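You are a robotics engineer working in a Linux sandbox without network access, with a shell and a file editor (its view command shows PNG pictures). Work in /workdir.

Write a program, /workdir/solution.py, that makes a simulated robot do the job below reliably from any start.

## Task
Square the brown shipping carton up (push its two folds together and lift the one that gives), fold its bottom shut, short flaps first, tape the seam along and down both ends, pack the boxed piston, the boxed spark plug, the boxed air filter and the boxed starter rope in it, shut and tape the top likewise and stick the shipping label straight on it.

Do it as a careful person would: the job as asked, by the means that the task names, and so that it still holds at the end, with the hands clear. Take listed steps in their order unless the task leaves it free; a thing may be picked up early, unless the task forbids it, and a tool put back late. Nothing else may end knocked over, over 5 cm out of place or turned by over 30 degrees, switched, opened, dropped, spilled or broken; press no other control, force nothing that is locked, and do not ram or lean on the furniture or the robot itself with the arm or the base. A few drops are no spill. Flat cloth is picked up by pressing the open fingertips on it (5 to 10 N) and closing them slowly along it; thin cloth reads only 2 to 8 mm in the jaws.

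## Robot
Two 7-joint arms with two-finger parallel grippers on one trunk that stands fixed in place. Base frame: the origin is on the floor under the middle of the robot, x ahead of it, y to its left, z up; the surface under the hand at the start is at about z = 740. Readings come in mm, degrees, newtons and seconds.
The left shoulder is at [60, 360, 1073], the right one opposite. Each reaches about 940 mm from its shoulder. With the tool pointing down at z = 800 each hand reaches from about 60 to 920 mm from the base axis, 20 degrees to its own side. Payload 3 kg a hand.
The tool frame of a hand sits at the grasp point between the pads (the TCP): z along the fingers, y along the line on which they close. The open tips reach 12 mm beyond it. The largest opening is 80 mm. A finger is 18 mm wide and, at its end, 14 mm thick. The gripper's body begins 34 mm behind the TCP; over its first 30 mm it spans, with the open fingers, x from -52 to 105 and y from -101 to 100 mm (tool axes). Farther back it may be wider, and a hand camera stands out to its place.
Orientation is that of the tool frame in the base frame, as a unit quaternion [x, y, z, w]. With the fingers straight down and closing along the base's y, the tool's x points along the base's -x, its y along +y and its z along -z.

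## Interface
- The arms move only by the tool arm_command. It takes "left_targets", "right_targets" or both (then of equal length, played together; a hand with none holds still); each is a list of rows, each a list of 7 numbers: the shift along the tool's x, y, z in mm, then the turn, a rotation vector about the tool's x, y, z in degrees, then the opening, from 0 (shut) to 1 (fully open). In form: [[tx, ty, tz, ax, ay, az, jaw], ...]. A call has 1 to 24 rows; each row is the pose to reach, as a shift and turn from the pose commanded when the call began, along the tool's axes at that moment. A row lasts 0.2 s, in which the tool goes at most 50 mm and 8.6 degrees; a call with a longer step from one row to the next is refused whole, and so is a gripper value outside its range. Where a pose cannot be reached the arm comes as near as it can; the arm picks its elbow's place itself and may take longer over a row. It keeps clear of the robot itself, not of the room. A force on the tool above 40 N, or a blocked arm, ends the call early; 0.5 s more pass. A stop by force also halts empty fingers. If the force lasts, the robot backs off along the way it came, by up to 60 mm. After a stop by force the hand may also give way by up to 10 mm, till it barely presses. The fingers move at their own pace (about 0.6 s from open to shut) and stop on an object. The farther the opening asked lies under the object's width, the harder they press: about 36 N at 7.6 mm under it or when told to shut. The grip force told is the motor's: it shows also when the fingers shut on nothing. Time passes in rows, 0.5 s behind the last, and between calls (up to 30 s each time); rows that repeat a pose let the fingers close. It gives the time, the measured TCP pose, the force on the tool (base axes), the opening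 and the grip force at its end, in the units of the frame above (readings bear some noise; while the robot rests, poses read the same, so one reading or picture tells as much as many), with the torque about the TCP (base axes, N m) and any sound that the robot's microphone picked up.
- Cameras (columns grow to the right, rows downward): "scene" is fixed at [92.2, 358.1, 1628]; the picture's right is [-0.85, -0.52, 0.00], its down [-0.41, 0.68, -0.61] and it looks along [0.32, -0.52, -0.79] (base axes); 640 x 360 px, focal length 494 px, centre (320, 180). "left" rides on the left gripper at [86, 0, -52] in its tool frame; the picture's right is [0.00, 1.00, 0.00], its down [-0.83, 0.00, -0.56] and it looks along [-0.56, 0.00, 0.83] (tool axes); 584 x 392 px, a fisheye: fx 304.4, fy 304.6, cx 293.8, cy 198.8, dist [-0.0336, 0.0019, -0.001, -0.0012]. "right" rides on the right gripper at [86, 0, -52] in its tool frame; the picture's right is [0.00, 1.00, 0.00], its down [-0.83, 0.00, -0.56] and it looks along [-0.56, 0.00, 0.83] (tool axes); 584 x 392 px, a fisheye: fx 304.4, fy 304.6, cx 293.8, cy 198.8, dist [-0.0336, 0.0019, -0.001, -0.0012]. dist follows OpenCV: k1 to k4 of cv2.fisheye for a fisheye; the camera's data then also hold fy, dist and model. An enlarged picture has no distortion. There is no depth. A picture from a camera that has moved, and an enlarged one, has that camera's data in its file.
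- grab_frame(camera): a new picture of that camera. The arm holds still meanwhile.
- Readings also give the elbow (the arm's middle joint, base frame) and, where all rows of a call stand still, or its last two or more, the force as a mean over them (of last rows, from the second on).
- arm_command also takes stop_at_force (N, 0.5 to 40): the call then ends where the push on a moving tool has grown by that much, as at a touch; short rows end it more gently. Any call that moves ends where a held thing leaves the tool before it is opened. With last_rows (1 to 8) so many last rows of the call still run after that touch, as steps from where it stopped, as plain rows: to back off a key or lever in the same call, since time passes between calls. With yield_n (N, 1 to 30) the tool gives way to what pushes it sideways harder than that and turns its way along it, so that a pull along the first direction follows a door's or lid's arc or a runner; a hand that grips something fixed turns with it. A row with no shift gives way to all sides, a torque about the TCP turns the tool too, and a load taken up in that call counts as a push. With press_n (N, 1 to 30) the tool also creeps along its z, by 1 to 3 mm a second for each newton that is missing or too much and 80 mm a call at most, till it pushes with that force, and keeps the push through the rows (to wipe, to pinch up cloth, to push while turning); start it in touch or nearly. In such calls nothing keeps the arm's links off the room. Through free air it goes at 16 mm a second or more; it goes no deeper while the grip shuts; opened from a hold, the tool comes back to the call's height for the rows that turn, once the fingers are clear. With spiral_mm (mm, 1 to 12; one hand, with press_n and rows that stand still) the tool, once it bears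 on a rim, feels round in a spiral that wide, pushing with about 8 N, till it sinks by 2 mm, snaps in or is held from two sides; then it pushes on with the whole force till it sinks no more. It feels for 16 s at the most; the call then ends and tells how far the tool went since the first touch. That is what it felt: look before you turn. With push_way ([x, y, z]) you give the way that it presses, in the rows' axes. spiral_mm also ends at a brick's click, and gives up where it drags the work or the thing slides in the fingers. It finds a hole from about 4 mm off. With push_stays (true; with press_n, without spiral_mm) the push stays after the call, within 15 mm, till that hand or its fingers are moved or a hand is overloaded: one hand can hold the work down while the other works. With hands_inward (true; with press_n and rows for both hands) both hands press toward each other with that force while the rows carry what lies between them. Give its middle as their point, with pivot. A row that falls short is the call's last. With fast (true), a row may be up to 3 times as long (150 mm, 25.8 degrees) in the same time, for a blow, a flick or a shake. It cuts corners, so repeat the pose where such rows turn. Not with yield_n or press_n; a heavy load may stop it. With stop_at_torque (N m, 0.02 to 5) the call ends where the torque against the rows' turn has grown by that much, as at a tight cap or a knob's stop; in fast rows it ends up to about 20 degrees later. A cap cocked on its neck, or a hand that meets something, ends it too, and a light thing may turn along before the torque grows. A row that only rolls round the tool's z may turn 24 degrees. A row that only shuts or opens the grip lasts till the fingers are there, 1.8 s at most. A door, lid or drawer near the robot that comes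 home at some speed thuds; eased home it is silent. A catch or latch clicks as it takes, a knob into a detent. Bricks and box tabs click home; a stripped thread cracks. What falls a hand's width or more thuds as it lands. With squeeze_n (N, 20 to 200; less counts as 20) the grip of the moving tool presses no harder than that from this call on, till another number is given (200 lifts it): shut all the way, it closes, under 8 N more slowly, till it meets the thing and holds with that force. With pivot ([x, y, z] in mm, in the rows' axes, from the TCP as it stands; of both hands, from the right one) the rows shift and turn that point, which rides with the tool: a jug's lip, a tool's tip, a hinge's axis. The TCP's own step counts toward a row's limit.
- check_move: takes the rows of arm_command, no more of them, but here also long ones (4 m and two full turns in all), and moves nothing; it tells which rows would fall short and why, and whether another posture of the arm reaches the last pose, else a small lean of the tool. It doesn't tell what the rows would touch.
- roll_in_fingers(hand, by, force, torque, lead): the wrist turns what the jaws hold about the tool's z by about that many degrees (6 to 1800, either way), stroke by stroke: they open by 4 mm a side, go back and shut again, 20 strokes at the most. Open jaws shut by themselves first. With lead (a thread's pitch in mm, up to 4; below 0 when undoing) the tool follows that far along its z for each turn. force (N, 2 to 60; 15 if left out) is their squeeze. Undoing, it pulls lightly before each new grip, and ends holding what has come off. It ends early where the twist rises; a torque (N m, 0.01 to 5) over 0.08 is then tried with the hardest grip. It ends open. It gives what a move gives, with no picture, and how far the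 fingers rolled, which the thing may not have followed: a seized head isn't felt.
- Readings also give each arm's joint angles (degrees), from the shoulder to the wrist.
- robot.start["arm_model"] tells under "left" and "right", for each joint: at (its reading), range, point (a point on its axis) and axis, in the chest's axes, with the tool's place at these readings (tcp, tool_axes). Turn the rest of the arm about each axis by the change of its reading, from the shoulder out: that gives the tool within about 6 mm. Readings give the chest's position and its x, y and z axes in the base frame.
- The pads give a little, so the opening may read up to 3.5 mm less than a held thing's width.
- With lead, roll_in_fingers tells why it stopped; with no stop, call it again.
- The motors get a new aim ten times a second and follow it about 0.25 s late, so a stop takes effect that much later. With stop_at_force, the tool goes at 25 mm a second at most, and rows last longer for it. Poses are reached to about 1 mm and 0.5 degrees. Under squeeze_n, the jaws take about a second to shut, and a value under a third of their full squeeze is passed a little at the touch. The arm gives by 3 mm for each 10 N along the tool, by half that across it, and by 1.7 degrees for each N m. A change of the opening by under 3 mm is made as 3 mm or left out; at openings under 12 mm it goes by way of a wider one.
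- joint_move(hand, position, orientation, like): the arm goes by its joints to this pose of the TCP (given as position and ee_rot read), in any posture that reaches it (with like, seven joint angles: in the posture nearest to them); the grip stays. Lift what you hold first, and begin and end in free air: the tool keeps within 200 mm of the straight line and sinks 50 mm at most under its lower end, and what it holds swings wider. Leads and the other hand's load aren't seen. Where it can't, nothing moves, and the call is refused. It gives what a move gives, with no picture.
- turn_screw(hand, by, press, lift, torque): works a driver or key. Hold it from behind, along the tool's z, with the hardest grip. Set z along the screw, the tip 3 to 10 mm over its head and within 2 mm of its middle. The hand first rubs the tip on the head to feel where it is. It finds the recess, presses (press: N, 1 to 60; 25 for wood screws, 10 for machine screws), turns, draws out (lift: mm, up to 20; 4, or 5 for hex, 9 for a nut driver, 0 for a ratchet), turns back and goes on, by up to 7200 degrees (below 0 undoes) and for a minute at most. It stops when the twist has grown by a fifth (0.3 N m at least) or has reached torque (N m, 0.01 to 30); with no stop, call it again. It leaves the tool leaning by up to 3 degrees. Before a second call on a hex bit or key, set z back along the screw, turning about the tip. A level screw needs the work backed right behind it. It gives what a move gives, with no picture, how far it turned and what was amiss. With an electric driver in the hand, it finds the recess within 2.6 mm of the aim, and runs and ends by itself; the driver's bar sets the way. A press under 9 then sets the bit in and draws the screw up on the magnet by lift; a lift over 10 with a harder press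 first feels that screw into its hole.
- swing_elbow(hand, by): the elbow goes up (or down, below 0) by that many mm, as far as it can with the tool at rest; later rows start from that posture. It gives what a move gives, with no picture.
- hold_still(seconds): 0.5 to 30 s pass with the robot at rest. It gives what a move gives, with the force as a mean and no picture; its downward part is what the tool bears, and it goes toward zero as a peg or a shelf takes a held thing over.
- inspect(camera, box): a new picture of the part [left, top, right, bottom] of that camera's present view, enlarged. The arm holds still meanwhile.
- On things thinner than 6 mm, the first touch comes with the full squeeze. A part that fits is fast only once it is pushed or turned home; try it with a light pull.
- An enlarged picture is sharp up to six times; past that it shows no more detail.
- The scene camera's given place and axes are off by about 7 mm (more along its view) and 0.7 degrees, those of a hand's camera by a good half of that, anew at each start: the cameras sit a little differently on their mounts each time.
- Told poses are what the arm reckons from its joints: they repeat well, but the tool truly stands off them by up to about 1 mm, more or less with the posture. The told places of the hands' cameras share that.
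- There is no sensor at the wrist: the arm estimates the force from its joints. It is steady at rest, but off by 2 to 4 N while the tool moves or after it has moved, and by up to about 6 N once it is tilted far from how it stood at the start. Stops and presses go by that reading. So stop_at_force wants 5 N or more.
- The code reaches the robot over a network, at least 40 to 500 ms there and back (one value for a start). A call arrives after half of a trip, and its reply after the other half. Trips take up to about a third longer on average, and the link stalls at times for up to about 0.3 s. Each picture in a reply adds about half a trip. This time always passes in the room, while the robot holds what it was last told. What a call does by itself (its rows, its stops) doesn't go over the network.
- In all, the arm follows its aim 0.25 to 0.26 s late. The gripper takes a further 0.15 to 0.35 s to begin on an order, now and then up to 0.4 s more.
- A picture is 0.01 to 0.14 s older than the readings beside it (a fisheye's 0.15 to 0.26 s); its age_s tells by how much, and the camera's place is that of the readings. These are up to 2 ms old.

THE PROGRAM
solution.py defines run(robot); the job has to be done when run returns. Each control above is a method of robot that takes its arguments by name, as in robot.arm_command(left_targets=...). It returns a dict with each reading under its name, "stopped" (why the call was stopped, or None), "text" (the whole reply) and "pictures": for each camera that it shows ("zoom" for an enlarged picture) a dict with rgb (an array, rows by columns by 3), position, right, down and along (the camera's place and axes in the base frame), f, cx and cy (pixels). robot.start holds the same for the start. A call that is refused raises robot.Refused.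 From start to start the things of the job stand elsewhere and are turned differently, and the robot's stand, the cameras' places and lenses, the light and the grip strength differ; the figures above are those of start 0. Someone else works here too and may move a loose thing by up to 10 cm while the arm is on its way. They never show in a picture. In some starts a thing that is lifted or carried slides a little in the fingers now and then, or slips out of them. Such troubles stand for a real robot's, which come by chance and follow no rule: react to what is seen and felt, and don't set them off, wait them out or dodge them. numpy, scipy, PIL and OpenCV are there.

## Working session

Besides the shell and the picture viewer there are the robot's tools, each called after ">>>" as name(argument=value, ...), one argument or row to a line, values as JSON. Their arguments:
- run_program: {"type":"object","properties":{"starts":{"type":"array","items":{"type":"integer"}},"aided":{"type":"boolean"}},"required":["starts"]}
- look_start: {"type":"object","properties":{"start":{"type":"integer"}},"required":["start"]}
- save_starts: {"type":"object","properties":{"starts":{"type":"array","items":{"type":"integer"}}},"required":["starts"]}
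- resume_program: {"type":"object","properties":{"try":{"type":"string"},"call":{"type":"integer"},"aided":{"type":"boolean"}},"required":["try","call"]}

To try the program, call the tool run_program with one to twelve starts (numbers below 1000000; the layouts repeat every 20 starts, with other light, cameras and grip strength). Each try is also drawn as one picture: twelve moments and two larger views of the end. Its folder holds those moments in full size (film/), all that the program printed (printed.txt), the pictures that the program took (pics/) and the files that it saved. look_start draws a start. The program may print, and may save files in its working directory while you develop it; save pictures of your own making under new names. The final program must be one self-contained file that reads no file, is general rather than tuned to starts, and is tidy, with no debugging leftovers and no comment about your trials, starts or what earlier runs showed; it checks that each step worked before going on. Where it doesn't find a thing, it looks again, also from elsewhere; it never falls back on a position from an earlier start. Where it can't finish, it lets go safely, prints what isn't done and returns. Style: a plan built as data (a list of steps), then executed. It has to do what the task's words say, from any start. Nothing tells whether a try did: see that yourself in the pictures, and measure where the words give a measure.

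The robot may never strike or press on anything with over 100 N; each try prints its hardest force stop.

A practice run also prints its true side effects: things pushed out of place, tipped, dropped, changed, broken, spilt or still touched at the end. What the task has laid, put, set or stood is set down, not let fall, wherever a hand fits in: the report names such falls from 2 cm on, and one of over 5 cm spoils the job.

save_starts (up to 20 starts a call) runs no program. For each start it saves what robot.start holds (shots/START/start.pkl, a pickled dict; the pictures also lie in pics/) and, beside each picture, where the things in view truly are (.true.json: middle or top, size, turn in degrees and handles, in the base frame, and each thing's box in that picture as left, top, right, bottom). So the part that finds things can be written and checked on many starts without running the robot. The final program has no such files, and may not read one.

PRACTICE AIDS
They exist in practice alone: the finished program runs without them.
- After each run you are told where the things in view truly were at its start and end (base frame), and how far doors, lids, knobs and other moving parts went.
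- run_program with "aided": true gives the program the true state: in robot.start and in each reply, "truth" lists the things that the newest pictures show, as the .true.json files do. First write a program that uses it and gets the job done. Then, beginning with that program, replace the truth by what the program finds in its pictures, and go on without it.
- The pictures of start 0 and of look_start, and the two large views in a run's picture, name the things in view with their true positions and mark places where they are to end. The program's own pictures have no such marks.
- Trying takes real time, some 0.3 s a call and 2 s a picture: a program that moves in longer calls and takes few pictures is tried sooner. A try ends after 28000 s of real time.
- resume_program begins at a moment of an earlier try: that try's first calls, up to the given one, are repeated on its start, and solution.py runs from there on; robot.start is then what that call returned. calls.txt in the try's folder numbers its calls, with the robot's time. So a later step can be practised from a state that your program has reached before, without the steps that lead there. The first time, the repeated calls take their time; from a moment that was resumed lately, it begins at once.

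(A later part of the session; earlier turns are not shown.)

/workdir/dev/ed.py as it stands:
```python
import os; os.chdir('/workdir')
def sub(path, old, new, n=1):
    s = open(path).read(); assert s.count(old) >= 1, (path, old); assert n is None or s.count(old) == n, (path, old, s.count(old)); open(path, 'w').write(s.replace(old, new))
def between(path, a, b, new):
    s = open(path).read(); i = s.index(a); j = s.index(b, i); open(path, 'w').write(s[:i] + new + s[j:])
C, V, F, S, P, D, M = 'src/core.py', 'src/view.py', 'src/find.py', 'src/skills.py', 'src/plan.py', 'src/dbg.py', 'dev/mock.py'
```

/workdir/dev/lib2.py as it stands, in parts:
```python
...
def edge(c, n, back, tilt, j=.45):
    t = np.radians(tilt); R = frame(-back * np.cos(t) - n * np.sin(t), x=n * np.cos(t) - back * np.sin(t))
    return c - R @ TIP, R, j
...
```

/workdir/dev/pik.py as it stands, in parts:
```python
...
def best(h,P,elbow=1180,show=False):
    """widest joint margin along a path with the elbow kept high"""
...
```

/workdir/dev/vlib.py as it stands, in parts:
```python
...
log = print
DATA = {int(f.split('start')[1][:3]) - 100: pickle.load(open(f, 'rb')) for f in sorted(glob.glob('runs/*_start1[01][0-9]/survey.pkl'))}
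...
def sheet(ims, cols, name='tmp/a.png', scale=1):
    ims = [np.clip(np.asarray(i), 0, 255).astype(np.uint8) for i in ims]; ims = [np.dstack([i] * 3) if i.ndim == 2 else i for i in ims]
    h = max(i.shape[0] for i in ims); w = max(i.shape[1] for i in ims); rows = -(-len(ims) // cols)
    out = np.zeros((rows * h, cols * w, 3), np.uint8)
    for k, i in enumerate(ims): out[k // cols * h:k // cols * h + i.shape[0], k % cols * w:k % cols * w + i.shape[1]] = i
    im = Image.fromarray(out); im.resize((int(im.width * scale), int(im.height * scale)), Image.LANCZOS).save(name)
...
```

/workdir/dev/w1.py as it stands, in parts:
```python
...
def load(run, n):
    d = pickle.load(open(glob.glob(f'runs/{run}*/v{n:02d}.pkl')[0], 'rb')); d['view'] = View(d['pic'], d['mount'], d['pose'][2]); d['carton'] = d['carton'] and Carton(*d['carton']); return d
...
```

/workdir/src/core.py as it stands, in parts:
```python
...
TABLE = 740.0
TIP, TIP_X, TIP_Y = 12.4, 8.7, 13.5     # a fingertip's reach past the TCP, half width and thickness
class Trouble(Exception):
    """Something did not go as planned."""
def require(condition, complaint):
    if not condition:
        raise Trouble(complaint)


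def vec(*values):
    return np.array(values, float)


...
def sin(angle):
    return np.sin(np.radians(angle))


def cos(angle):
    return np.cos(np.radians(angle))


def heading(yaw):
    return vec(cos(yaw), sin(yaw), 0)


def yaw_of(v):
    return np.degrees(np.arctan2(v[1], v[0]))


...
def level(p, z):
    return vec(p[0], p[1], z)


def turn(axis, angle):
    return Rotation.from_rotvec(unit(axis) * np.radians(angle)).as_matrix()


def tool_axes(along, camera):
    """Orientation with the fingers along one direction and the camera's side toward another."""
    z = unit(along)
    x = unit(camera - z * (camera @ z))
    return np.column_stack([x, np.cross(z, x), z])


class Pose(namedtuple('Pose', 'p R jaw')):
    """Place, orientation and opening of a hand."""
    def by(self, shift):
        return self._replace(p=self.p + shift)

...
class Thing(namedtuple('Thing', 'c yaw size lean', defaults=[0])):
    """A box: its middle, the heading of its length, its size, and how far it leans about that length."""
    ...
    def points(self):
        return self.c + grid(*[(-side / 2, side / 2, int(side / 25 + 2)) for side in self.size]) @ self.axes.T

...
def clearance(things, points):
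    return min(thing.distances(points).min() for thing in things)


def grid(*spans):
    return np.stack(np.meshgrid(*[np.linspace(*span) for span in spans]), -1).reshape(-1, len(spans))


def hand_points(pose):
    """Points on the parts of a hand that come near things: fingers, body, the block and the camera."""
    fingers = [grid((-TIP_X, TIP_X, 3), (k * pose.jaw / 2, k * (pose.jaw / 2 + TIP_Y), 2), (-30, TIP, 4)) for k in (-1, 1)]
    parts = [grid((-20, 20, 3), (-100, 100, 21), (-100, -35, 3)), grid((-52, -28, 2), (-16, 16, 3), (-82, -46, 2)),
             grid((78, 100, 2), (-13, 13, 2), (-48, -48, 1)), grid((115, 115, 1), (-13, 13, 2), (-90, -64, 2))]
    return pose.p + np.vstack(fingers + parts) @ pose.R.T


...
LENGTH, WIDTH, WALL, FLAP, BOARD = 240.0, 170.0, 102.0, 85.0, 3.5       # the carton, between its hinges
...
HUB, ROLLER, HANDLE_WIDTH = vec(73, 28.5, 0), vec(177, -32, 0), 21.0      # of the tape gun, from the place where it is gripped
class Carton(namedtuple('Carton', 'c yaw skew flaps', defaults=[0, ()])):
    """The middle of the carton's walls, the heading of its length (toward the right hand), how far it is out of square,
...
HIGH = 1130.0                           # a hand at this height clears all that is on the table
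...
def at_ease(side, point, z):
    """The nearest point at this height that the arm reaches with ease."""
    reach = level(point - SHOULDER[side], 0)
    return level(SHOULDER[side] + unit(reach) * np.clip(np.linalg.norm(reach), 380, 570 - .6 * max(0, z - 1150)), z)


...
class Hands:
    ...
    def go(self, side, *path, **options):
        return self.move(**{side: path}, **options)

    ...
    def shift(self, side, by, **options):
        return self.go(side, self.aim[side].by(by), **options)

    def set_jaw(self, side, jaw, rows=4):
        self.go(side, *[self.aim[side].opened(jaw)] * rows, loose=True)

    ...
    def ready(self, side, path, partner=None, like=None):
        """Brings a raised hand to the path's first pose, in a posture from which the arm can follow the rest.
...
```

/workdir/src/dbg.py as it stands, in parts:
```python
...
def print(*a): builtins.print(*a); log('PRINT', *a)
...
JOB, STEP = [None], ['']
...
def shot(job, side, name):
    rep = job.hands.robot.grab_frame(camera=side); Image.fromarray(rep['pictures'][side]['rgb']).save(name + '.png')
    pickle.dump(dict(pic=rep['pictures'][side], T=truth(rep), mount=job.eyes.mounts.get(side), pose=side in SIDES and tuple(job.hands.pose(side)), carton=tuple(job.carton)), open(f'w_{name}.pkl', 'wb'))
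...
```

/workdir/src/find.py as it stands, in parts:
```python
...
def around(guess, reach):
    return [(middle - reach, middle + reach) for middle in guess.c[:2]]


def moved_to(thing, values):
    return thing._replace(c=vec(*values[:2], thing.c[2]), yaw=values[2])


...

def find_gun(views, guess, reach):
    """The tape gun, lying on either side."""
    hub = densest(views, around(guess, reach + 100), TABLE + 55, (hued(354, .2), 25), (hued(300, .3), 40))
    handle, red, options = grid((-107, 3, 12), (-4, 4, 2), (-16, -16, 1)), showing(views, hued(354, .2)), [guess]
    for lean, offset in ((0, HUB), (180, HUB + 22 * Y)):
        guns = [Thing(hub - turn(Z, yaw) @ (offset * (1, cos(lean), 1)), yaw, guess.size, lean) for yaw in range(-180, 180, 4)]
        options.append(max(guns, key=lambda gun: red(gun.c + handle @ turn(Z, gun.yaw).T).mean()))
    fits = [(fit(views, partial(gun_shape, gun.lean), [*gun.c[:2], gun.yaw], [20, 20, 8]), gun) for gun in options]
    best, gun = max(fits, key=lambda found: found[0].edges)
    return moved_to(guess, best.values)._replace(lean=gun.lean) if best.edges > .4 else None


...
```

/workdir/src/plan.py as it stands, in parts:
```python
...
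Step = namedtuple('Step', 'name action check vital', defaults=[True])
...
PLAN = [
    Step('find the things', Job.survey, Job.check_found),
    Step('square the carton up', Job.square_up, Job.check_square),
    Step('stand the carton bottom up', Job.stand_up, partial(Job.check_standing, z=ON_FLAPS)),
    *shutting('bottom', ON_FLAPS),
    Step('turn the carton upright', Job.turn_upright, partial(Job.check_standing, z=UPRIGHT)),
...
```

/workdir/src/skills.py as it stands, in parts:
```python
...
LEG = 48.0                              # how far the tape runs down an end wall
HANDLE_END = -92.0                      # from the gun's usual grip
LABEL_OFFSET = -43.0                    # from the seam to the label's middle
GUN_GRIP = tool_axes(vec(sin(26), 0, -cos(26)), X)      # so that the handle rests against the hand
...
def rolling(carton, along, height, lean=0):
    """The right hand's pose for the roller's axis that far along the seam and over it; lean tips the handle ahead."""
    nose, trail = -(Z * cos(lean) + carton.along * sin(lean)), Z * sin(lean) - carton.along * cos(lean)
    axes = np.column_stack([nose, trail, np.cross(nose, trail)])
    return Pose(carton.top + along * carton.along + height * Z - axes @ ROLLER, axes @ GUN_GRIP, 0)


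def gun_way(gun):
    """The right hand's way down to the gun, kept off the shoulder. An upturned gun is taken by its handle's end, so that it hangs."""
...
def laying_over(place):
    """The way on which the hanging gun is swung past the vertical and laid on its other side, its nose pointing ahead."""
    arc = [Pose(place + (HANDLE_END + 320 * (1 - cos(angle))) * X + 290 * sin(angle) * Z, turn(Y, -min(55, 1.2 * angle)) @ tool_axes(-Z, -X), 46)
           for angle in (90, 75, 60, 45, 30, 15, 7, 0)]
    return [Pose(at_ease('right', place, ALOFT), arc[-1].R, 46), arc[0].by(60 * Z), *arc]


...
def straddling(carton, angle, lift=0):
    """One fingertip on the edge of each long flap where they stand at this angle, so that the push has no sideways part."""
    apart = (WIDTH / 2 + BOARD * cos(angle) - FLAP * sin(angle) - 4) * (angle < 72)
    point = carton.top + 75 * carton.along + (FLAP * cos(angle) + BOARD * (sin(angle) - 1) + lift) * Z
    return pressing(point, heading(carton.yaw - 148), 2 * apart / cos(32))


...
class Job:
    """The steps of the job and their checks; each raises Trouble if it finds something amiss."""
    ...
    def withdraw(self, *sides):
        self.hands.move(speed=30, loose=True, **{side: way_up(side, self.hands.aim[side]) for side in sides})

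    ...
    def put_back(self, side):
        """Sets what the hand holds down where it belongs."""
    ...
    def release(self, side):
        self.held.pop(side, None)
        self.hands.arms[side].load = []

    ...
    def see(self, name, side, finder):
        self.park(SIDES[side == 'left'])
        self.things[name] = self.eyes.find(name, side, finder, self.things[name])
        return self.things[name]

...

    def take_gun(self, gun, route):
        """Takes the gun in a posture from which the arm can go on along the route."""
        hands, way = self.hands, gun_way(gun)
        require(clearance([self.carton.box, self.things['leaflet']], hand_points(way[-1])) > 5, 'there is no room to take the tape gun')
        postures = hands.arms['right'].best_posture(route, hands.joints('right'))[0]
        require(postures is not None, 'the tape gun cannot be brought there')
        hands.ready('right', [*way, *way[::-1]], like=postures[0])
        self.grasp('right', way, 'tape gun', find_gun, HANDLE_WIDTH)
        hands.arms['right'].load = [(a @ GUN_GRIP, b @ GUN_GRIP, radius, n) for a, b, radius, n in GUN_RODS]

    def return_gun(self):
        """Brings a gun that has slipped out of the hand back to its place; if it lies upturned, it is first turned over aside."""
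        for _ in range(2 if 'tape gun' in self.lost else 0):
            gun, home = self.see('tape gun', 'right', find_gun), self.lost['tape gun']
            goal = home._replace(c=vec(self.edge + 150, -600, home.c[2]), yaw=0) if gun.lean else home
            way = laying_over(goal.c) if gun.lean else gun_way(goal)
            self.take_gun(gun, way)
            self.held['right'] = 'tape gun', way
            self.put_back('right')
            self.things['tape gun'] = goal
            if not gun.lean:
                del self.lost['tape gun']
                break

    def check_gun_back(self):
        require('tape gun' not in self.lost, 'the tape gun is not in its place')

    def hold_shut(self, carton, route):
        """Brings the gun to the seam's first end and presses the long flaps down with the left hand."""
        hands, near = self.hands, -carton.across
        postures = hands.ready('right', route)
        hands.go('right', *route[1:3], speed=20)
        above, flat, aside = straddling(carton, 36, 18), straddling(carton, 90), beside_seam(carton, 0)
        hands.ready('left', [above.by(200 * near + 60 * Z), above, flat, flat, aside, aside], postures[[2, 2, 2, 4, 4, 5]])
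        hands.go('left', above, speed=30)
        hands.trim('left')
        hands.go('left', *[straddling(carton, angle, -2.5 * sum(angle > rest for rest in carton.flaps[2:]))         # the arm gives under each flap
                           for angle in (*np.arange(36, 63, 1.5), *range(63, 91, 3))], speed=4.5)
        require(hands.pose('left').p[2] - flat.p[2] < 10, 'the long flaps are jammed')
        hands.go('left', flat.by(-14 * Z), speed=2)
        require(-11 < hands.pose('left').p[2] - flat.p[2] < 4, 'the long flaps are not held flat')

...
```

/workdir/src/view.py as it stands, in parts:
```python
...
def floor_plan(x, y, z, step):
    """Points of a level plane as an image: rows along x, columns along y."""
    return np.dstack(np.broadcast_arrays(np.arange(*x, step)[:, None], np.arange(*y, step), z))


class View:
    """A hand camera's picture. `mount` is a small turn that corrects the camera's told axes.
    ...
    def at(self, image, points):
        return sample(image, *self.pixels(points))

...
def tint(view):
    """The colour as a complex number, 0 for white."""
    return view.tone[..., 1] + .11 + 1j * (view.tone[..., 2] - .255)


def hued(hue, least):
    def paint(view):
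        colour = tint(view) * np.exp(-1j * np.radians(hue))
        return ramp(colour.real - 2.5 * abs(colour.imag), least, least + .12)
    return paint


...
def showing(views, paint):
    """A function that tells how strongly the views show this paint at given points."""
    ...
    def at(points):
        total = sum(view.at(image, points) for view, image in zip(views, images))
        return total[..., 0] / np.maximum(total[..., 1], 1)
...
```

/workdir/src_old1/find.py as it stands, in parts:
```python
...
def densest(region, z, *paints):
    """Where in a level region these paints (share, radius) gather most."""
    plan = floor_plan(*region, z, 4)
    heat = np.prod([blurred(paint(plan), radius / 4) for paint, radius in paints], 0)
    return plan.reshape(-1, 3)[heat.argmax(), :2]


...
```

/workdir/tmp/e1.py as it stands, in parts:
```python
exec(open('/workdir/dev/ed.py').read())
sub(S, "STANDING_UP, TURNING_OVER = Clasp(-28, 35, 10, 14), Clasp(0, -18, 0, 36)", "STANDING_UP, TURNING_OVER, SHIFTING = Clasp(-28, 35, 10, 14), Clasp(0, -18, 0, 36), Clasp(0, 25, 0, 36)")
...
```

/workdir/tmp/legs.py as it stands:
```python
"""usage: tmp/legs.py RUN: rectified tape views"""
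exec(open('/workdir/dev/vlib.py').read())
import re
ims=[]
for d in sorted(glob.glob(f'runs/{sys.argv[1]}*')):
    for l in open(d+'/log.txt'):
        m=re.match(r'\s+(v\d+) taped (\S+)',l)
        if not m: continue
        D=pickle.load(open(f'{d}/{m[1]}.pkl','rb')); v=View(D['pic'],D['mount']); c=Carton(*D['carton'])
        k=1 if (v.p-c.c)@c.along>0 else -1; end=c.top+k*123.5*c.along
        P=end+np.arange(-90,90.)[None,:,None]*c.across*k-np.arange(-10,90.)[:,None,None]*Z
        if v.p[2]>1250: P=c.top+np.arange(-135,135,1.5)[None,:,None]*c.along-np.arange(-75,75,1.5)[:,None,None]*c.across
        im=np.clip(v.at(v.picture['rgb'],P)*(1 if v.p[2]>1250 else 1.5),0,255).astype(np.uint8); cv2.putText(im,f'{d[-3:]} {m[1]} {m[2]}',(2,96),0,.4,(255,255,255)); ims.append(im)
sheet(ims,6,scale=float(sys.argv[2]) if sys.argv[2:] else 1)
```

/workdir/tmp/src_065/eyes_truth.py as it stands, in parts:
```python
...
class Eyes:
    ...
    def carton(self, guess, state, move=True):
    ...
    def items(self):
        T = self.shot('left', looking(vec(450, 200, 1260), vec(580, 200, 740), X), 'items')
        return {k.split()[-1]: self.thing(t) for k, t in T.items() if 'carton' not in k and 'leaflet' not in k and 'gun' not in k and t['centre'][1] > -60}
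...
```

```bash
cd /workdir; cat > tmp/g1.py <<'E'
exec(open('/workdir/dev/vlib.py').read())
ims=[]
for n in (14,15,16):
    D = pickle.load(open(glob.glob(f'runs/084*/v{n}.pkl')[0],'rb')); v = View(D['pic'], D['mount'], D['pose'][2]); T = D['T']['red tape gun']
    c = vec(*T['centre']); nose = heading(T['yaw'])
    if n == 14: print(T)
    for name, off, z in (('handle', -90, 770), ('roll', 35, 845), ('roll2', 10, 838), ('table', -200, 740)):
        p = level(c + off * nose, z); t = v.at(np.dstack([tint(v).real, tint(v).imag, v.tone[...,0]]).astype(np.float32), p[None])[0]
        print(n, name, round(np.degrees(np.arctan2(t[1], t[0])) % 360), round(float(np.hypot(t[0], t[1])), 2), round(float(t[2]), 2), end=' | ')
    print()
    plan = floor_plan((c[0]-200, c[0]+200), (c[1]-150, c[1]+250), 775, 1.25)
    ims += [v.at(v.picture['rgb'].astype(np.float32), plan), 255*showing([v], hued(354,.2))(plan), 255*showing([v], hued(338,.25))(plan)]
sheet(ims, 3, scale=.7)
E
python3 tmp/g1.py; sed -n '/^def fit/,/^$/p' src/view.py;  sed -n '/^def edge_match/,$p' src/view.py | head -70
```

```text
{'name': 'red tape gun', 'centre': [509.0, -707.0, 786.0], 'size': [307.0, 125.0, 58.0], 'yaw': 8.0, 'tilt': 90, 'foot_top_z': [706.0, 865.0], 'handles': [[420.0, -721.0, 758.0]]}
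14 handle 356 0.78 -0.29 | 14 roll 296 0.96 -0.5 | 14 roll2 307 0.54 -0.2 | 14 table 295 0.26 0.12 | 
15 handle 355 0.9 -0.39 | 15 roll 296 0.96 -0.47 | 15 roll2 298 0.86 -0.38 | 15 table 293 0.28 0.07 | 
16 handle 356 0.76 -0.33 | 16 roll 297 0.93 -0.43 | 16 roll2 317 0.27 0.14 | 16 table 294 0.27 0.09 | 
def fit(views, shape, middle, span, paint=None, spread=SHARP):
    """The values (x, y, yaw, ...) within middle +- span for which the shape best matches the views."""
    shown, span = paint and showing(views, paint), vec(*span)

def edge_match(views, shape, spread):
    """How well the views bear out each hypothesis' edges."""
    solid, k = shape.shape[2] == 3, np.linspace(.1, .9, 5)
    starts, steps = np.moveaxis(borders(shape) if solid else shape, 2, 0)
    points = (starts[:, :, None] + steps[:, :, None] * k[:, None]).reshape(len(shape), -1, 3)
    total = seen = 0
    for view in views:
        weights = view.at(view.usable, points) * (view.sees(points, shape) if solid else 1)
        total += (view.support(points, np.repeat(steps, len(k), 1) / 50, spread) * weights).sum(1)
        seen += weights.sum(1)
    return total / (seen + points.shape[1] / 10)


def paint_match(shown, panels):
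    """How much of each hypothesis' panels has the paint that is shown."""
    corner, a, b = np.moveaxis(panels[:, :, :, None], 2, 0)
    u, v = grid((.12, .88, 3), (.12, .88, 3)).T[..., None]
    return shown((corner + u * a + v * b).reshape(len(panels), -1, 3)).mean(1)


def best_of(score, middle, span, trials, rounds):
    """The values within middle +- span that score best."""
    crowd = middle + span * np.random.default_rng(0).uniform(-1, 1, (trials // 100, 100, len(span)))
    scores = np.concatenate([score(*batch.T) for batch in crowd])
    crowd = np.vstack([middle, np.vstack(crowd)[np.argsort(-scores)[:12 * len(span)]]])
    return differential_evolution(lambda values: -score(*values), np.c_[middle - span, middle + span], init=crowd, maxiter=rounds, seed=0,
                                  strategy='randtobest1bin', recombination=.9, tol=1e-3, polish=False, vectorized=True, updating='deferred').x


Fit = namedtuple('Fit', 'score edges paint values')


def fit(views, shape, middle, span, paint=None, spread=SHARP):
    """The values (x, y, yaw, ...) within middle +- span for which the shape best matches the views."""
    shown, span = paint and showing(views, paint), vec(*span)

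    def painted(form):
        return paint_match(shown, form) if paint else np.ones(len(form))

    def score(spread, *values):
        form = shape(*values)
        return edge_match(views, form, spread) + painted(form) / 2

    rough = best_of(partial(score, WIDE), vec(*middle), span, 3000, 10 * len(span))
    fine = best_of(partial(score, spread), rough, np.minimum(span, 5), 200, 8 * len(span))
    form = shape(*fine[:, None])
    return Fit(score(spread, *fine[:, None])[0], edge_match(views, form, spread)[0], painted(form)[0], fine)
```

View /workdir/tmp/a.png

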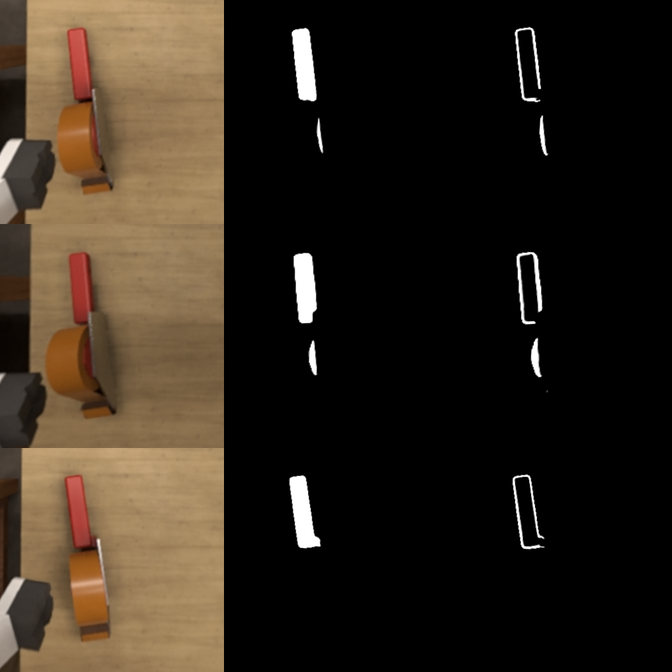

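```bash
cd /workdir; python3 - <<'E'
exec(open('/workdir/dev/ed.py').read())
sub(S, "    apart = (WIDTH / 2 + BOARD * cos(angle) - FLAP * sin(angle) - 4) * (angle < 72)\n    point = carton.top + 75 * carton.along + (", "    apart = max(7, WIDTH / 2 + BOARD * cos(angle) - FLAP * sin(angle) - 4)\n    point = carton.top + 75 * carton.along + carton.across + (")
sub(S, "-2.5 * sum(angle > rest", "-3 * sum(angle > rest")
sub(F, '''def find_gun(views, guess, reach):
    """The tape gun, lying on either side."""
''', '''def find_standing_gun(views, guess, reach):
    """The roll of a tape gun that stands on its edge, turned the way the gun points."""
    region = around(guess, reach + 100)
    handle, roll = densest(views, region, TABLE + 30, (hued(354, .2), 40)), densest(views, region, TABLE + 85, (hued(298, .6), 25))
    return Thing(roll, yaw_of(roll - handle), guess.size, 90) if 100 < np.linalg.norm(roll - handle) < 180 else None


def find_gun(views, guess, reach):
    """The tape gun, lying on either side or standing on its edge."""
''')
sub(F, "._replace(lean=gun.lean) if best.edges > .4 else None", "._replace(lean=gun.lean) if best.edges > .4 else find_standing_gun(views, guess, reach)")
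between(S, "    def return_gun(self):", "    def check_gun_back", '''    def tip_gun(self, gun, home):
        """Pushes a gun that stands on its edge over onto a side, away from the table's rim."""
        hands, aside = self.hands, heading(gun.yaw + 90)
        aside *= np.sign((home.c - gun.c) @ aside + 60)
        first, last = (Pose(level(gun.c + k * aside, TABLE + 95 + TIP), tool_axes(-Z, -X), 0) for k in (-65, 30))
        require(self.room_for_hand(first, last), 'there is no room to tip the tape gun over')
        hands.ready('right', [first._replace(p=at_ease('right', first.p, HIGH)), first.by(100 * Z), first, last, last.by(100 * Z)])
        hands.go('right', first.by(100 * Z), first, speed=25)
        hands.go('right', last, speed=5)
        self.things['tape gun'] = home._replace(c=level(gun.c + 50 * aside - 73 * heading(gun.yaw), home.c[2]), yaw=gun.yaw)
        self.withdraw('right')

    def return_gun(self):
        """Brings a gun that has slipped out of the hand back to its place; if it is not right side up, it is first turned aside."""
        for _ in range(3 if 'tape gun' in self.lost else 0):
            gun, home = self.see('tape gun', 'right', find_gun), self.lost['tape gun']
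            if gun.lean == 90:
                self.tip_gun(gun, home)
                continue
            goal = home._replace(c=vec(self.edge + 150, -600, home.c[2]), yaw=0) if gun.lean else home
            way = laying_over(goal.c) if gun.lean else gun_way(goal)
            self.take_gun(gun, way)
            self.held['right'] = 'tape gun', way
            self.put_back('right')
            self.things['tape gun'] = goal
            if not gun.lean:
                del self.lost['tape gun']
                break

''')
sub(S, "        require(clearance([self.carton.box, self.things['leaflet']], hand_points(way[-1])) > 5, 'there is no room to take the tape gun')\n", "        require(self.room_for_hand(way[-1]), 'there is no room to take the tape gun')\n")
sub(S, "    def take_gun(self, gun, route):", '''    def room_for_hand(self, *poses):
        return all(clearance([self.carton.box, self.things['leaflet']], hand_points(pose)) > 5 for pose in poses)

    def take_gun(self, gun, route):''')
sub(F, "    return moved_to(guess, best.values)._replace(lean=gun.lean) if", "    return Thing(vec(*best.values[:2], TABLE + 29), best.values[2], guess.size, gun.lean) if")
E
cat > tmp/g2.py <<'E'
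exec(open('/workdir/dev/vlib.py').read())
V=[]
for n in (14,15,16):
    D = pickle.load(open(glob.glob(f'runs/084*/v{n}.pkl')[0],'rb')); v = View(D['pic'], D['mount'], D['pose'][2]); T = D['T']['red tape gun']; V.append(v)
    g = Thing(vec(416,-585,769),5,np.zeros(3))
    print(find_gun([v], g, 30), find_gun(V[-2:], g, 150), (vec(*T['centre']) + 36*heading(8)))
# flat guns must not count as standing
for n, d in DATA.items():
    for k in ('rn','rw'):
        v = View(d[k][0], np.zeros(3)); T = d[k][1].get('red tape gun') if isinstance(d[k][1], dict) else None
        print(find_standing_gun([v], Thing(vec(480,-500,769),0,np.zeros(3)), 150) is not None, end=' ')
E
python3 tmp/g2.py; tail -3 runs/084*/calls.txt; grep -n 'def at_ease' -A6 src/core.py src/find.py
```

```text
None Thing(c=array([ 558., -707.,  825.]), yaw=np.float64(3.4682292589171477), size=array([0., 0., 0.]), lean=90) [ 544.6 -702.   786. ]
Thing(c=array([ 514., -703.,  825.]), yaw=np.float64(2.7263109939062655), size=array([0., 0., 0.]), lean=90) Thing(c=array([ 546., -711.,  825.]), yaw=np.float64(1.8476102659945959), size=array([0., 0., 0.]), lean=90) [ 544.6 -702.   786. ]
None Thing(c=array([ 554., -707.,  825.]), yaw=np.float64(3.576334374997351), size=array([0., 0., 0.]), lean=90) [ 544.6 -702.   786. ]
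False False False False False True False False False True False False False False False True False False False True False False False False False False False True False False False False False False False True False False False False 295 631.3 s hold_still
296 631.5 s grab_frame
297 634.3 s arm_command
src/core.py:190:def at_ease(side, point, z):
src/core.py-191-    """The nearest point at this height that the arm reaches with ease."""
src/core.py-192-    reach = level(point - SHOULDER[side], 0)
src/core.py-193-    return level(SHOULDER[side] + unit(reach) * np.clip(np.linalg.norm(reach), 380, 570 - .6 * max(0, z - 1150)), z)
src/core.py-194-
src/core.py-195-
src/core.py-196-class Arm:
```

```bash
cd /workdir; python3 - <<'E'
exec(open('/workdir/dev/ed.py').read())
between(F, "    region = around(guess, reach + 100)\n    handle, roll", "\n\ndef find_gun(", '''    region, orange = around(guess, reach + 100), hued(298, .6)
    handle, roll = densest(views, region, TABLE + 30, (hued(354, .2), 40)), densest(views, region, TABLE + 85, (orange, 25))
    solid = showing(views, orange)(roll + grid((-18, 18, 7), (-18, 18, 7), (0, 0, 1))).mean() > .7
    return Thing(roll, yaw_of(roll - handle), guess.size, 90) if solid and 100 < np.linalg.norm(roll - handle) < 180 else None
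''')
E
python3 tmp/g2.py; sed -n '/^def find_standing_gun/,/^def find_box/p' src/find.py | head -14
cat > tmp/x3.py <<'E'
# stand the gun on its edge, then let the program recover it
_tape = Job.tape
def tape(self, z):
    if 'done' not in STEP:
        STEP.append('done')
        hands, gun = self.hands, self.see('tape gun', 'right', find_gun)
        way = gun_way(gun); self.take_gun(gun, way)
        c = vec(gun.c[0] + 20, gun.c[1] - 60, TABLE + 42); R = turn(Z, 10) @ turn(X, 65) @ GUN_GRIP
        hands.go('right', Pose(c + 200 * Z, R, 0), speed=25); hands.go('right', Pose(c + 75 * Z, R, 0), speed=10)
        hands.set_jaw('right', 80); hands.shift('right', 150 * Z); shot(self, 'scene', 'stood')
        raise Trouble('made to fall')
    return _tape(self, z)
E
python3 - <<'E'
print(open('/workdir/dev/mock.py').read()[:200])
E
src/mk 076_start500 7 -l 8
```

```text
None Thing(c=array([ 558., -707.,  825.]), yaw=np.float64(3.4682292589171477), size=array([0., 0., 0.]), lean=90) [ 544.6 -702.   786. ]
Thing(c=array([ 514., -703.,  825.]), yaw=np.float64(2.7263109939062655), size=array([0., 0., 0.]), lean=90) Thing(c=array([ 546., -711.,  825.]), yaw=np.float64(1.8476102659945959), size=array([0., 0., 0.]), lean=90) [ 544.6 -702.   786. ]
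None Thing(c=array([ 554., -707.,  825.]), yaw=np.float64(3.576334374997351), size=array([0., 0., 0.]), lean=90) [ 544.6 -702.   786. ]
False False False False False False False False False False False False False False False False False False False False False False False False False False False False False False False False False False False False False False False False def find_standing_gun(views, guess, reach):
    """The roll of a tape gun that stands on its edge, turned the way the gun points."""
    region, orange = around(guess, reach + 100), hued(298, .6)
    handle, roll = densest(views, region, TABLE + 30, (hued(354, .2), 40)), densest(views, region, TABLE + 85, (orange, 25))
    solid = showing(views, orange)(roll + grid((-18, 18, 7), (-18, 18, 7), (0, 0, 1))).mean() > .7
    return Thing(roll, yaw_of(roll - handle), guess.size, 90) if solid and 100 < np.linalg.norm(roll - handle) < 180 else None


def find_gun(views, guess, reach):
    """The tape gun, lying on either side or standing on its edge."""
    hub = densest(views, around(guess, reach + 100), TABLE + 55, (hued(354, .2), 25), (hued(300, .3), 40))
    handle, red, options = grid((-107, 3, 12), (-4, 4, 2), (-16, -16, 1)), showing(views, hued(354, .2)), [guess]
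    for lean, offset in ((0, HUB), (180, HUB + 22 * Y)):
        guns = [Thing(hub - turn(Z, yaw) @ (offset * (1, cos(lean), 1)), yaw, guess.size, lean) for yaw in range(-180, 180, 4)]
"""usage: python3 dev/mock.py layouts... ; kinematic dry run of the plan in tmp/plan.py"""
import sys, os, pickle, json, glob, builtins, traceback, time
os.chdir('/workdir/tmp')
for f in ('core', 'vie
resume 076_start500 138
ok 1826 lines
```

>>> resume_program(
  try="076_start500",
  call=138,
  aided=true,
)

```text
start 500: the program ran to its end; ended at 637 s after 158 calls; force stops 0; side effects: none; picture: runs/085_start500/film.png
truly, at the start (base frame, mm): brown shipping carton middle [420.0, -133.0, 742.0], turned -89.0 degrees; boxed piston middle [419.0, 200.0, 768.0], turned -29.0 degrees; brown shipping carton inside top [375.0, -134.0, 828.0], turned -89.0 degrees; boxed spark plug middle [393.0, 297.0, 753.0], turned 90.0 degrees; boxed air filter middle [530.0, 92.0, 757.0], turned 147.0 degrees; boxed starter rope middle [361.0, 101.0, 755.0], turned -157.0 degrees; shipping label middle [646.0, 185.0, 815.0], turned -99.0 degrees; brown shipping carton left top flap middle [509.0, -95.0, 749.0], turned to 0.0 degrees (shut 90.0, open 0.0); brown shipping carton front top flap middle [514.0, -130.0, 742.0], turned to 0.0 degrees (shut 90.0, open 0.0); label feeder middle [672.0, 180.0, 777.0], turned -99.0 degrees; brown shipping carton left wall middle [419.0, -98.0, 749.0], turned to 2.0 degrees (shut 90.0, open 0.0); brown shipping carton back top flap middle [518.0, -300.0, 752.0], turned to 0.0 degrees (shut 90.0, open 0.0); brown shipping carton back wall middle [424.0, -302.0, 752.0], turned to 178.0 degrees (shut 90.0, open 0.0); brown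 shipping carton right top flap middle [515.0, -336.0, 745.0], turned to -0.0 degrees (shut 90.0, open 0.0); brown shipping carton left bottom flap middle [329.0, -100.0, 749.0], turned to 0.0 degrees (shut 90.0, open 0.0); brown shipping carton front bottom flap middle [326.0, -135.0, 742.0], turned to 0.0 degrees (shut 90.0, open 0.0)
truly, at the end (base frame, mm): brown shipping carton middle [378.0, -165.0, 876.0], turned -109.0 degrees; boxed piston middle [419.0, 200.0, 768.0], turned -29.0 degrees; brown shipping carton inside top [460.0, -194.0, 921.0], turned -109.0 degrees; boxed spark plug middle [393.0, 297.0, 753.0], turned 90.0 degrees; boxed air filter middle [530.0, 92.0, 757.0], turned 147.0 degrees; boxed starter rope middle [361.0, 101.0, 755.0], turned -157.0 degrees; shipping label middle [646.0, 185.0, 815.0], turned -99.0 degrees; brown shipping carton left wall middle [500.0, -81.0, 876.0], turned to 88.5 degrees (shut 90.0, open 0.0); brown shipping carton left bottom flap middle [485.0, -122.0, 923.0], turned to 90.0 degrees (shut 90.0, open 0.0); brown shipping carton right bottom flap middle [434.0, -271.0, 923.0], turned to 90.0 degrees (shut 90.0, open 0.0); brown shipping carton right wall middle [419.0, -311.0, 876.0], turned to 88.5 degrees (shut 90.0, open 0.0); label feeder middle [672.0, 180.0, 777.0], turned -99.0 degrees; brown shipping carton back bottom flap middle [500.0, -213.0, 927.0], turned to 90.1 degrees (shut 90.0, open 0.0); brown shipping carton left top flap middle [500.0, -81.0, 787.0], turned to 0.0 degrees (shut 90.0, open 0.0); brown shipping carton front bottom flap middle [419.0, -180.0, 927.0], turned to 90.3 degrees (shut 90.0, open 0.0); red tape gun middle [503.0, -506.0, 769.0], turned 0.0 degrees
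truly, parts that move: brown shipping carton left top flap turns from 90 (shut) to 0 (open) degrees: 0 at the start, 0 to 0 on the way, 0 at the end; brown shipping carton front top flap turns from 90 (shut) to 0 (open) degrees: 0 at the start, -1.1 to 1.8 on the way, 1.8 at the end; brown shipping carton left wall turns from 90 (shut) to 0 (open) degrees: 2 at the start, 2 to 89.1 on the way, 88.5 at the end; brown shipping carton back top flap turns from 90 (shut) to 0 (open) degrees: 0 at the start, 0 to 2.1 on the way, 0.9 at the end; brown shipping carton back wall turns from 90 (shut) to 0 (open) degrees: 178 at the start, 90.9 to 178 on the way, 91.5 at the end; brown shipping carton right top flap turns from 90 (shut) to 0 (open) degrees: -0 at the start, -0 to -0 on the way, -0 at the end; brown shipping carton left bottom flap turns from 90 (shut) to 0 (open) degrees: 0 at the start, 0 to 90.3 on the way, 90 at the end; brown shipping carton front bottom flap turns from 90 (shut) to 0 (open) degrees: 0 at the start, 0 to 90.3 on the way, 90.3 at the end
Trying to tape the bottom: the tape does not run down the left end.
done
```

```bash
cd /workdir; cut -c1-220 runs/085*/log.txt | grep  'hold_shut\|PRINT\|gun in\|taped\|STOP\|roll_tape+1[78]' | sed 's/ | q[lr] .*//' | head -60
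```

```text
   gun in hand (array([39.5, 17.4, -1.8]), 1.0, 2) False
  . #19 hold_shut+4 | r z1047 d[-0.5  0.9 -0.1] F[-2.6 -3.2 -5.7] w21.8 g22 T[  5. -10.  -2.]
  . #21 hold_shut+7 | l z1031 d[-1.6 -0.4  0.2] F[-0.6 -0.5  0.8] w80.1 | r z1047 d[-0.3  0.1 -0.2] F[-1.2 -3.3 -6.1] w22.1 g22 T[ 3.  1. -3.]
  . #23 hold_shut+9 | l z944 d[-0.8 -0.2  4.5] F[-0.7  1.3 10.6] w17.9 | r z1047 d[-0.5  0.2 -0.1] F[-1.2 -3.2 -6.1] w22.1 g22 T[ 3.  1. -4.]
  . #24 hold_shut+12 | l z943 d[-0.3 -0.5 11.4] F[-0.9  0.6 20.6] w17.9 | r z1048 d[-0.6  0.4  0. ] F[-1.1 -3.3 -6.2] w22.1 g22 T[ 4.  2. -4.]
   gun in hand (array([38.5, 17.2, -3.1]), 160.0, 92) [('right wall', [121.0, 9.0]), ('front bottom flap', [-2.0, -35.0]), ('left wall', [-123.0, 8.0])]
  . #38 roll_tape+17 | l z952 d[-0.1  0.1  0.2] F[-0.1 -0.3  1.9] w29.7 | r z1124 d[0.4 0.  2.6] F[-3.5 -1.9  3.6] w22.1 g22 T[-9.  3. -9.]
  . #39 roll_tape+18 | l z943 d[ 1.  -0.1 12. ] F[ 0.9  5.4 22.7] w29.7 | r z1124 d[0.4 0.  2.5] F[-2.9 -2.1  2.8] w22.1 g22 T[-15.  -7.  -6.]
   gun in hand (array([42.9, 17.5, -2.3]), 72.0, 91) False
   v04 taped 1.0
   v05 taped 1.0
   v06 taped 0.08
   @ ['check_taped', 'require']
PRINT Trying to tape the bottom: the tape does not run down the left end.
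   gun in hand (array([40. , 17.7, -0.5]), 0.0, 1) False
  . #99 hold_shut+4 | r z1047 d[-0.2 -0.2 -0.3] F[-3.1 -1.8 -5.1] w21.8 g22 T[ -3. -15.  -3.]
  . #101 hold_shut+7 | l z1031 d[0.1 0.3 0.7] F[-0.3 -1.2  1. ] w79.8 | r z1048 d[-0.3  0.   0. ] F[-2.4 -1.8 -5.2] w22.1 g22 T[-3. -4.  0.]
  . #103 hold_shut+9 | l z944 d[ 0.7 -0.4  1.2] F[ 0.1 -1.4  4.3] w15.7 | r z1047 d[-0.1  0.  -0.1] F[-2.6 -1.9 -5.4] w22.1 g22 T[-4. -6.  0.]
  . #104 hold_shut+12 | l z943 d[ 1.8 -0.7 11.9] F[-0.3  1.2 20.8] w15.7 | r z1048 d[-0.3  0.2  0. ] F[-2.5 -1.7 -5.5] w22.1 g22 T[-4. -4.  2.]
   gun in hand (array([38.4, 17.8, -2.4]), 164.0, 92) [('right wall', [122.0, 5.0]), ('front bottom flap', [-1.0, -40.0]), ('left wall', [-122.0, 2.0])]
  . #119 roll_tape+17 | l z951 d[-0.3 -0.1 -0.7] F[-0.2 -0.6  0.7] w29.7 | r z1124 d[-0.4 -0.1  2.7] F[-1.2 -1.7  5.5] w22.1 g22 T[-7. 16.  4.]
  . #120 roll_tape+18 | l z944 d[ 0.8 -0.7 12.1] F[ 0.3  5.1 23.8] w30.0 | r z1124 d[-0.3 -0.   2.7] F[-0.2 -2.7  4.5] w22.1 g22 T[-13.   9.   3.]
   gun in hand (array([43.4, 16.6, -1. ]), 70.0, 90) False
   v10 taped 1.0
   v11 taped 1.0
   v12 taped 1.0
```

```bash
cd /workdir; cut -c1-220 runs/085*/log.txt | sed 's/ | q[lr] .*//; s/| l z[^|]*//' | sed -n '/#24 hold/,/#38 roll/p;/#104 hold/,/#119 roll/p' | grep -v MOVED;  cut -c1-220 runs/083*/log.txt | sed 's/ | q[lr] .*//; s/| l z[^|]*//' | sed -n '/#26 roll/,/#33 roll/p'; python3 tmp/legs.py 085 | tail -3
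```

```text
  . #24 hold_shut+12 | r z1048 d[-0.6  0.4  0. ] F[-1.1 -3.3 -6.2] w22.1 g22 T[ 4.  2. -4.]
   gun in hand (array([38.5, 17.2, -3.1]), 160.0, 92) [('right wall', [121.0, 9.0]), ('front bottom flap', [-2.0, -35.0]), ('left wall', [-123.0, 8.0])]
  . #26 roll_tape+6 | r z1060 d[-0.3  0.4  0.2] F[-1.5 -2.7 -6.3] w22.1 g23 T[-3.  5. -9.]
  . #27 bear+7 | r z1060 d[ 0.1 -0.7  0. ] F[-1.  -0.3 -5. ] w22.1 g22 T[-15.   4.  29.]
  . #28 bear+7 | r z1060 d[-0.3  0.   0.4] F[-0.8 -1.9 -4.7] w22.1 g22 T[-4.  0. 12.]
  . #29 bear+7 | r z1060 d[-0.3  0.   0.3] F[-1.9 -2.9 -5. ] w22.1 g22 T[ 0. -5. -3.]
  . #30 bear+7 | r z1059 d[ 0.1  0.5 -0.1] F[-1.7  0.  -5.5] w22.1 g22 T[26. -5.  7.]
  . #31 bear+7 | r z1060 d[0.3 0.5 0.2] F[-1.5 -0.3 -5.3] w22.1 g22 T[ 38. -14.  -1.]
   > #33 heard: rip
  . #33 roll_tape+11 | r z1126 d[-0.  -0.9 -0.2] F[-2.3 -3.1 -6.1] w22.1 g22 T[  9.   4. -14.]
  . #34 roll_tape+13 | r z1126 d[-0.2 -0.3 -0.6] F[ 0.  -3.8 -4.9] w22.1 g22 T[ 6. 10.  0.]
  . #35 bear+7 | r z1124 d[ 0.6 -0.2  3.4] F[-1.5 -1.7  7.3] w22.1 g22 T[-17. -10.   5.]
  . #36 bear+7 | r z1124 d[0.4 0.3 2.4] F[-0.8 -2.3  4.6] w22.1 g22 T[-20. -13.   5.]
   > #37 heard: rip
  . #37 roll_tape+15 | r z1124 d[0.4 0.1 2.6] F[-2.9 -1.8  3.4] w22.1 g22 T[ -2. -14.  -6.]
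  . #38 roll_tape+17 | r z1124 d[0.4 0.  2.6] F[-3.5 -1.9  3.6] w22.1 g22 T[-9.  3. -9.]
  . #104 hold_shut+12 | r z1048 d[-0.3  0.2  0. ] F[-2.5 -1.7 -5.5] w22.1 g22 T[-4. -4.  2.]
   gun in hand (array([38.4, 17.8, -2.4]), 164.0, 92) [('right wall', [122.0, 5.0]), ('front bottom flap', [-1.0, -40.0]), ('left wall', [-122.0, 2.0])]
  . #106 roll_tape+6 | r z1060 d[0.2 0.7 0.6] F[-2.1 -3.1 -6.3] w22.1 g22 T[ 13.   8. -11.]
  . #107 bear+7 | r z1059 d[-0.8 -0.6 -0.3] F[-1.5 -3.5 -7.3] w22.1 g22 T[21. 29. -1.]
  . #108 bear+7 | r z1059 d[-0.7 -0.3 -0.8] F[-2.  -3.1 -6.2] w22.1 g22 T[12. 15.  3.]
  . #109 bear+7 | r z1059 d[-0.7 -0.2 -0.6] F[-0.5 -3.  -5.9] w22.1 g22 T[27. 11. -5.]
  . #110 bear+7 | r z1059 d[ 0.4 -0.2 -0.4] F[ 0.5  0.1 -7.1] w22.1 g22 T[41. 17. 10.]
  . #111 bear+7 | r z1059 d[ 0.4  0.4 -0.5] F[ 0.2  0.2 -7.7] w22.1 g22 T[52. 12.  8.]
  . #112 bear+7 | r z1059 d[ 0.1  0.2 -0.2] F[ 0.2  1.  -5.6] w22.1 g22 T[56. -8.  5.]
   > #113 heard: rip, rip
   > #114 heard: rip
  . #114 roll_tape+11 | r z1126 d[ 0.2 -1.1 -0.4] F[-1.2 -2.7 -7. ] w22.1 g22 T[10. 16. -1.]
  . #115 roll_tape+13 | r z1127 d[-0.4 -0.6  0.2] F[-1.7 -2.6 -5.6] w22.1 g22 T[8. 2. 7.]
   > #116 heard: rip
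  . #116 bear+7 | r z1124 d[-0.3  0.5  3.8] F[-1.6 -1.2  7.3] w22.1 g22 T[-2. 10.  9.]
  . #117 bear+7 | r z1124 d[-0.2  0.4  2.8] F[-2.  -1.4  5. ] w22.1 g22 T[-2. 12. 10.]
   > #118 heard: rip
  . #118 roll_tape+15 | r z1124 d[-0.4  0.1  2.8] F[-1.6 -0.6  3.9] w22.1 g22 T[-7. 10. 15.]
  . #119 roll_tape+17 | r z1124 d[-0.4 -0.1  2.7] F[-1.2 -1.7  5.5] w22.1 g22 T[-7. 16.  4.]
  . #26 roll_tape+6 | r z1060 d[0.3 0.1 0.9] F[-2.4 -2.6 -6. ] w22.1 g23 T[  0.  -3. -16.]
  . #27 bear+7 | r z1059 d[-0.4  0.6 -0.1] F[-1.5 -3.5 -5. ] w22.1 g22 T[11.  1.  0.]
  . #28 bear+7 | r z1059 d[-0.  -0.1 -0.1] F[-2.1 -3.3 -5. ] w22.1 g22 T[ 5. -2. -2.]
  . #29 bear+7 | r z1060 d[-0.6  0.1  0.2] F[-0.5 -2.6 -5.1] w22.1 g22 T[17.  5.  7.]
  . #30 bear+7 | r z1059 d[-0.3  0.1 -0.5] F[-0.5 -2.9 -4.4] w22.1 g22 T[ 45. -14. -11.]
   > #31 heard: rip, rip
  . #32 roll_tape+11 | r z1126 d[-0.8  0.  -0.5] F[-2.9 -2.5 -4.9] w22.1 g22 T[  8. -19.  -3.]
  . #33 roll_tape+13 | r z1127 d[-0.6 -0.1  0.2] F[-0.2 -2.6 -5.8] w22.1 g22 T[12. 14.  8.]
```

View /workdir/tmp/a.png

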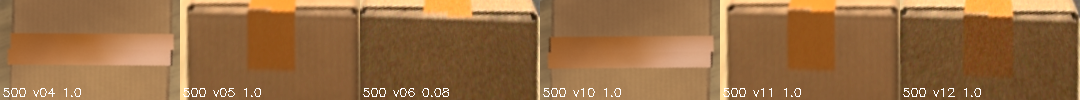

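```bash
cd /workdir; cat > tmp/sag.py <<'E'
exec(open('/workdir/dev/vlib.py').read())
import re
for d in sorted(sum((glob.glob(f'runs/{a}*') for a in sys.argv[1:]), [])):
    L = open(d + '/log.txt').read(); g = re.search(r'w2[12].\d g(\d+)', L); out = []
    for f in sorted(glob.glob(d + '/w_hold*.pkl'), key=lambda f: int(re.findall(r'\d+', f)[-1])):
        D = pickle.load(open(f, 'rb')); c = Carton(*D['carton']); T = D['T']; gun = T.get('red tape gun')
        if not gun: continue
        cen, han = vec(*gun['centre']), vec(*gun['handles'][0]); p = Pose(*D['pose'])
        a, b = (cen - p.p) @ c.across, (han - p.p) @ c.across
        wall = T.get('brown shipping carton left wall') or T.get('brown shipping carton right wall')
        w = wall and (vec(*wall['centre']) - c.top) @ c.across
        out.append(f"cen {a:+.1f} han {b:+.1f} t{gun['tilt']} roller {a + (a - b) * 140 / 89:+.0f} wall {w if w is None else round(w)}")
    if out: print(d[5:], g and g.group(1), ' | '.join(out))
E
python3 tmp/sag.py 068 07 08
```

```text
068_start403 20 cen -1.2 han -0.1 t90 roller -3 wall 2 | cen +0.2 han +0.2 t90 roller +0 wall 1 | cen -0.5 han -0.5 t90 roller -0 wall 0 | cen -0.3 han -0.3 t90 roller -0 wall -1 | cen -1.5 han -0.1 t91 roller -4 wall -1
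068_start405 23 cen -2.0 han -0.2 t91 roller -5 wall -1 | cen -2.6 han -0.6 t92 roller -6 wall 2
068_start406 36 cen +0.4 han -0.1 t90 roller +1 wall 4 | cen +0.1 han +1.0 t90 roller -1 wall 2 | cen +0.8 han +1.2 t90 roller +0 wall 3
068_start413 29 cen -1.1 han -0.3 t90 roller -2 wall 1 | cen -1.2 han -0.3 t91 roller -3 wall -1
068_start418 42 cen -0.2 han -0.5 t90 roller +0 wall 3
068_start419 21 cen -0.8 han +0.4 t91 roller -3 wall -2 | cen -0.7 han +0.3 t91 roller -2 wall 0 | cen -0.8 han +0.2 t91 roller -2 wall 0 | cen -0.9 han +0.4 t91 roller -3 wall 0
070_start403 20 cen -0.7 han +0.4 t90 roller -2 wall 3
075_start403 20 cen -1.9 han -0.5 t91 roller -4 wall 4
076_start501 29 cen -1.4 han -0.3 t90 roller -3 wall 1 | cen -2.5 han -1.2 t91 roller -5 wall 0
076_start504 25 cen -1.4 han -1.0 t90 roller -2 wall 1 | cen -0.7 han +0.3 t90 roller -2 wall 0
076_start507 44 cen -0.7 han +0.2 t90 roller -2 wall 4 | cen -0.1 han +0.1 t90 roller -1 wall 2
076_start508 29 cen +0.1 han -0.1 t90 roller +0 wall 0 | cen +0.9 han +0.5 t90 roller +2 wall 4
076_start509 32 cen -0.7 han +0.5 t90 roller -3 wall 0 | cen +0.4 han +0.9 t90 roller -0 wall 0
076_start510 22 cen -0.3 han +0.6 t91 roller -2 wall 3 | cen -0.8 han +0.3 t91 roller -3 wall 1
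076_start511 28 cen -0.3 han -0.5 t90 roller +0 wall 1 | cen +0.3 han +0.2 t90 roller +1 wall 0
076_start514 39 cen -1.4 han -1.2 t90 roller -2 wall 3 | cen -0.8 han -0.3 t90 roller -2 wall 0
076_start515 22 cen -0.1 han +0.7 t91 roller -1 wall 0 | cen -0.1 han +1.4 t91 roller -2 wall 0 | cen +0.1 han +1.6 t91 roller -2 wall 0 | cen +0.6 han +1.3 t91 roller -0 wall 0
080_start500 22 cen -2.9 han +0.8 t92 roller -9 wall 17 | cen -3.9 han +0.4 t92 roller -11 wall 14
083_start500 22 cen -3.5 han +0.2 t92 roller -9 wall 7
084_start500 22 cen -1.8 han +0.9 t91 roller -6 wall 10
085_start500 22 cen -3.0 han +0.7 t92 roller -9 wall 8 | cen -2.5 han +0.5 t92 roller -7 wall 2
```

```bash
cd /workdir; python3 - <<'E'
exec(open('/workdir/dev/ed.py').read())
sub(S, "    return Pose(carton.top + along * carton.along + height * Z - axes @ ROLLER, axes @ GUN_GRIP, 0)", "    return Pose(carton.top + along * carton.along + height * Z - axes @ (ROLLER - SAG * Z), axes @ GUN_GRIP, 0)")
sub(S, "HANDLE_END = -92.0 ", "SAG = 5.0                               # how far the roller sinks when the gun is lifted by its handle\nHANDLE_END = -92.0 ")
E
cat > tmp/x3.py <<'E'
_rg = Job.return_gun
def stand(self):
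    hands, gun = self.hands, self.see('tape gun', 'right', find_gun)
    way = gun_way(gun); self.take_gun(gun, way); self.lost['tape gun'] = gun
    c = vec(gun.c[0] + 10, gun.c[1] - 70, TABLE + 42); R = turn(Z, 10) @ turn(X, 62) @ GUN_GRIP
    hands.go('right', Pose(c + 250 * Z, R, 0), speed=25); hands.go('right', Pose(c + 75 * Z, R, 0), speed=10)
    hands.go('right', Pose(c + 0 * Z, R, 0), touch=5)
    hands.set_jaw('right', 80); self.release('right'); hands.go('right', hands.aim['right'].by(-50 * R[:, 2] + 30 * Z), speed=10, loose=True); self.withdraw('right'); shot(self, 'scene', 'stood')
PLAN[7] = Step('stand the gun', stand, lambda job: None)
E
src/mk 076_start500 7 -l 8 -x tmp/x3.py
```

```text
resume 076_start500 138
ok 1837 lines
```

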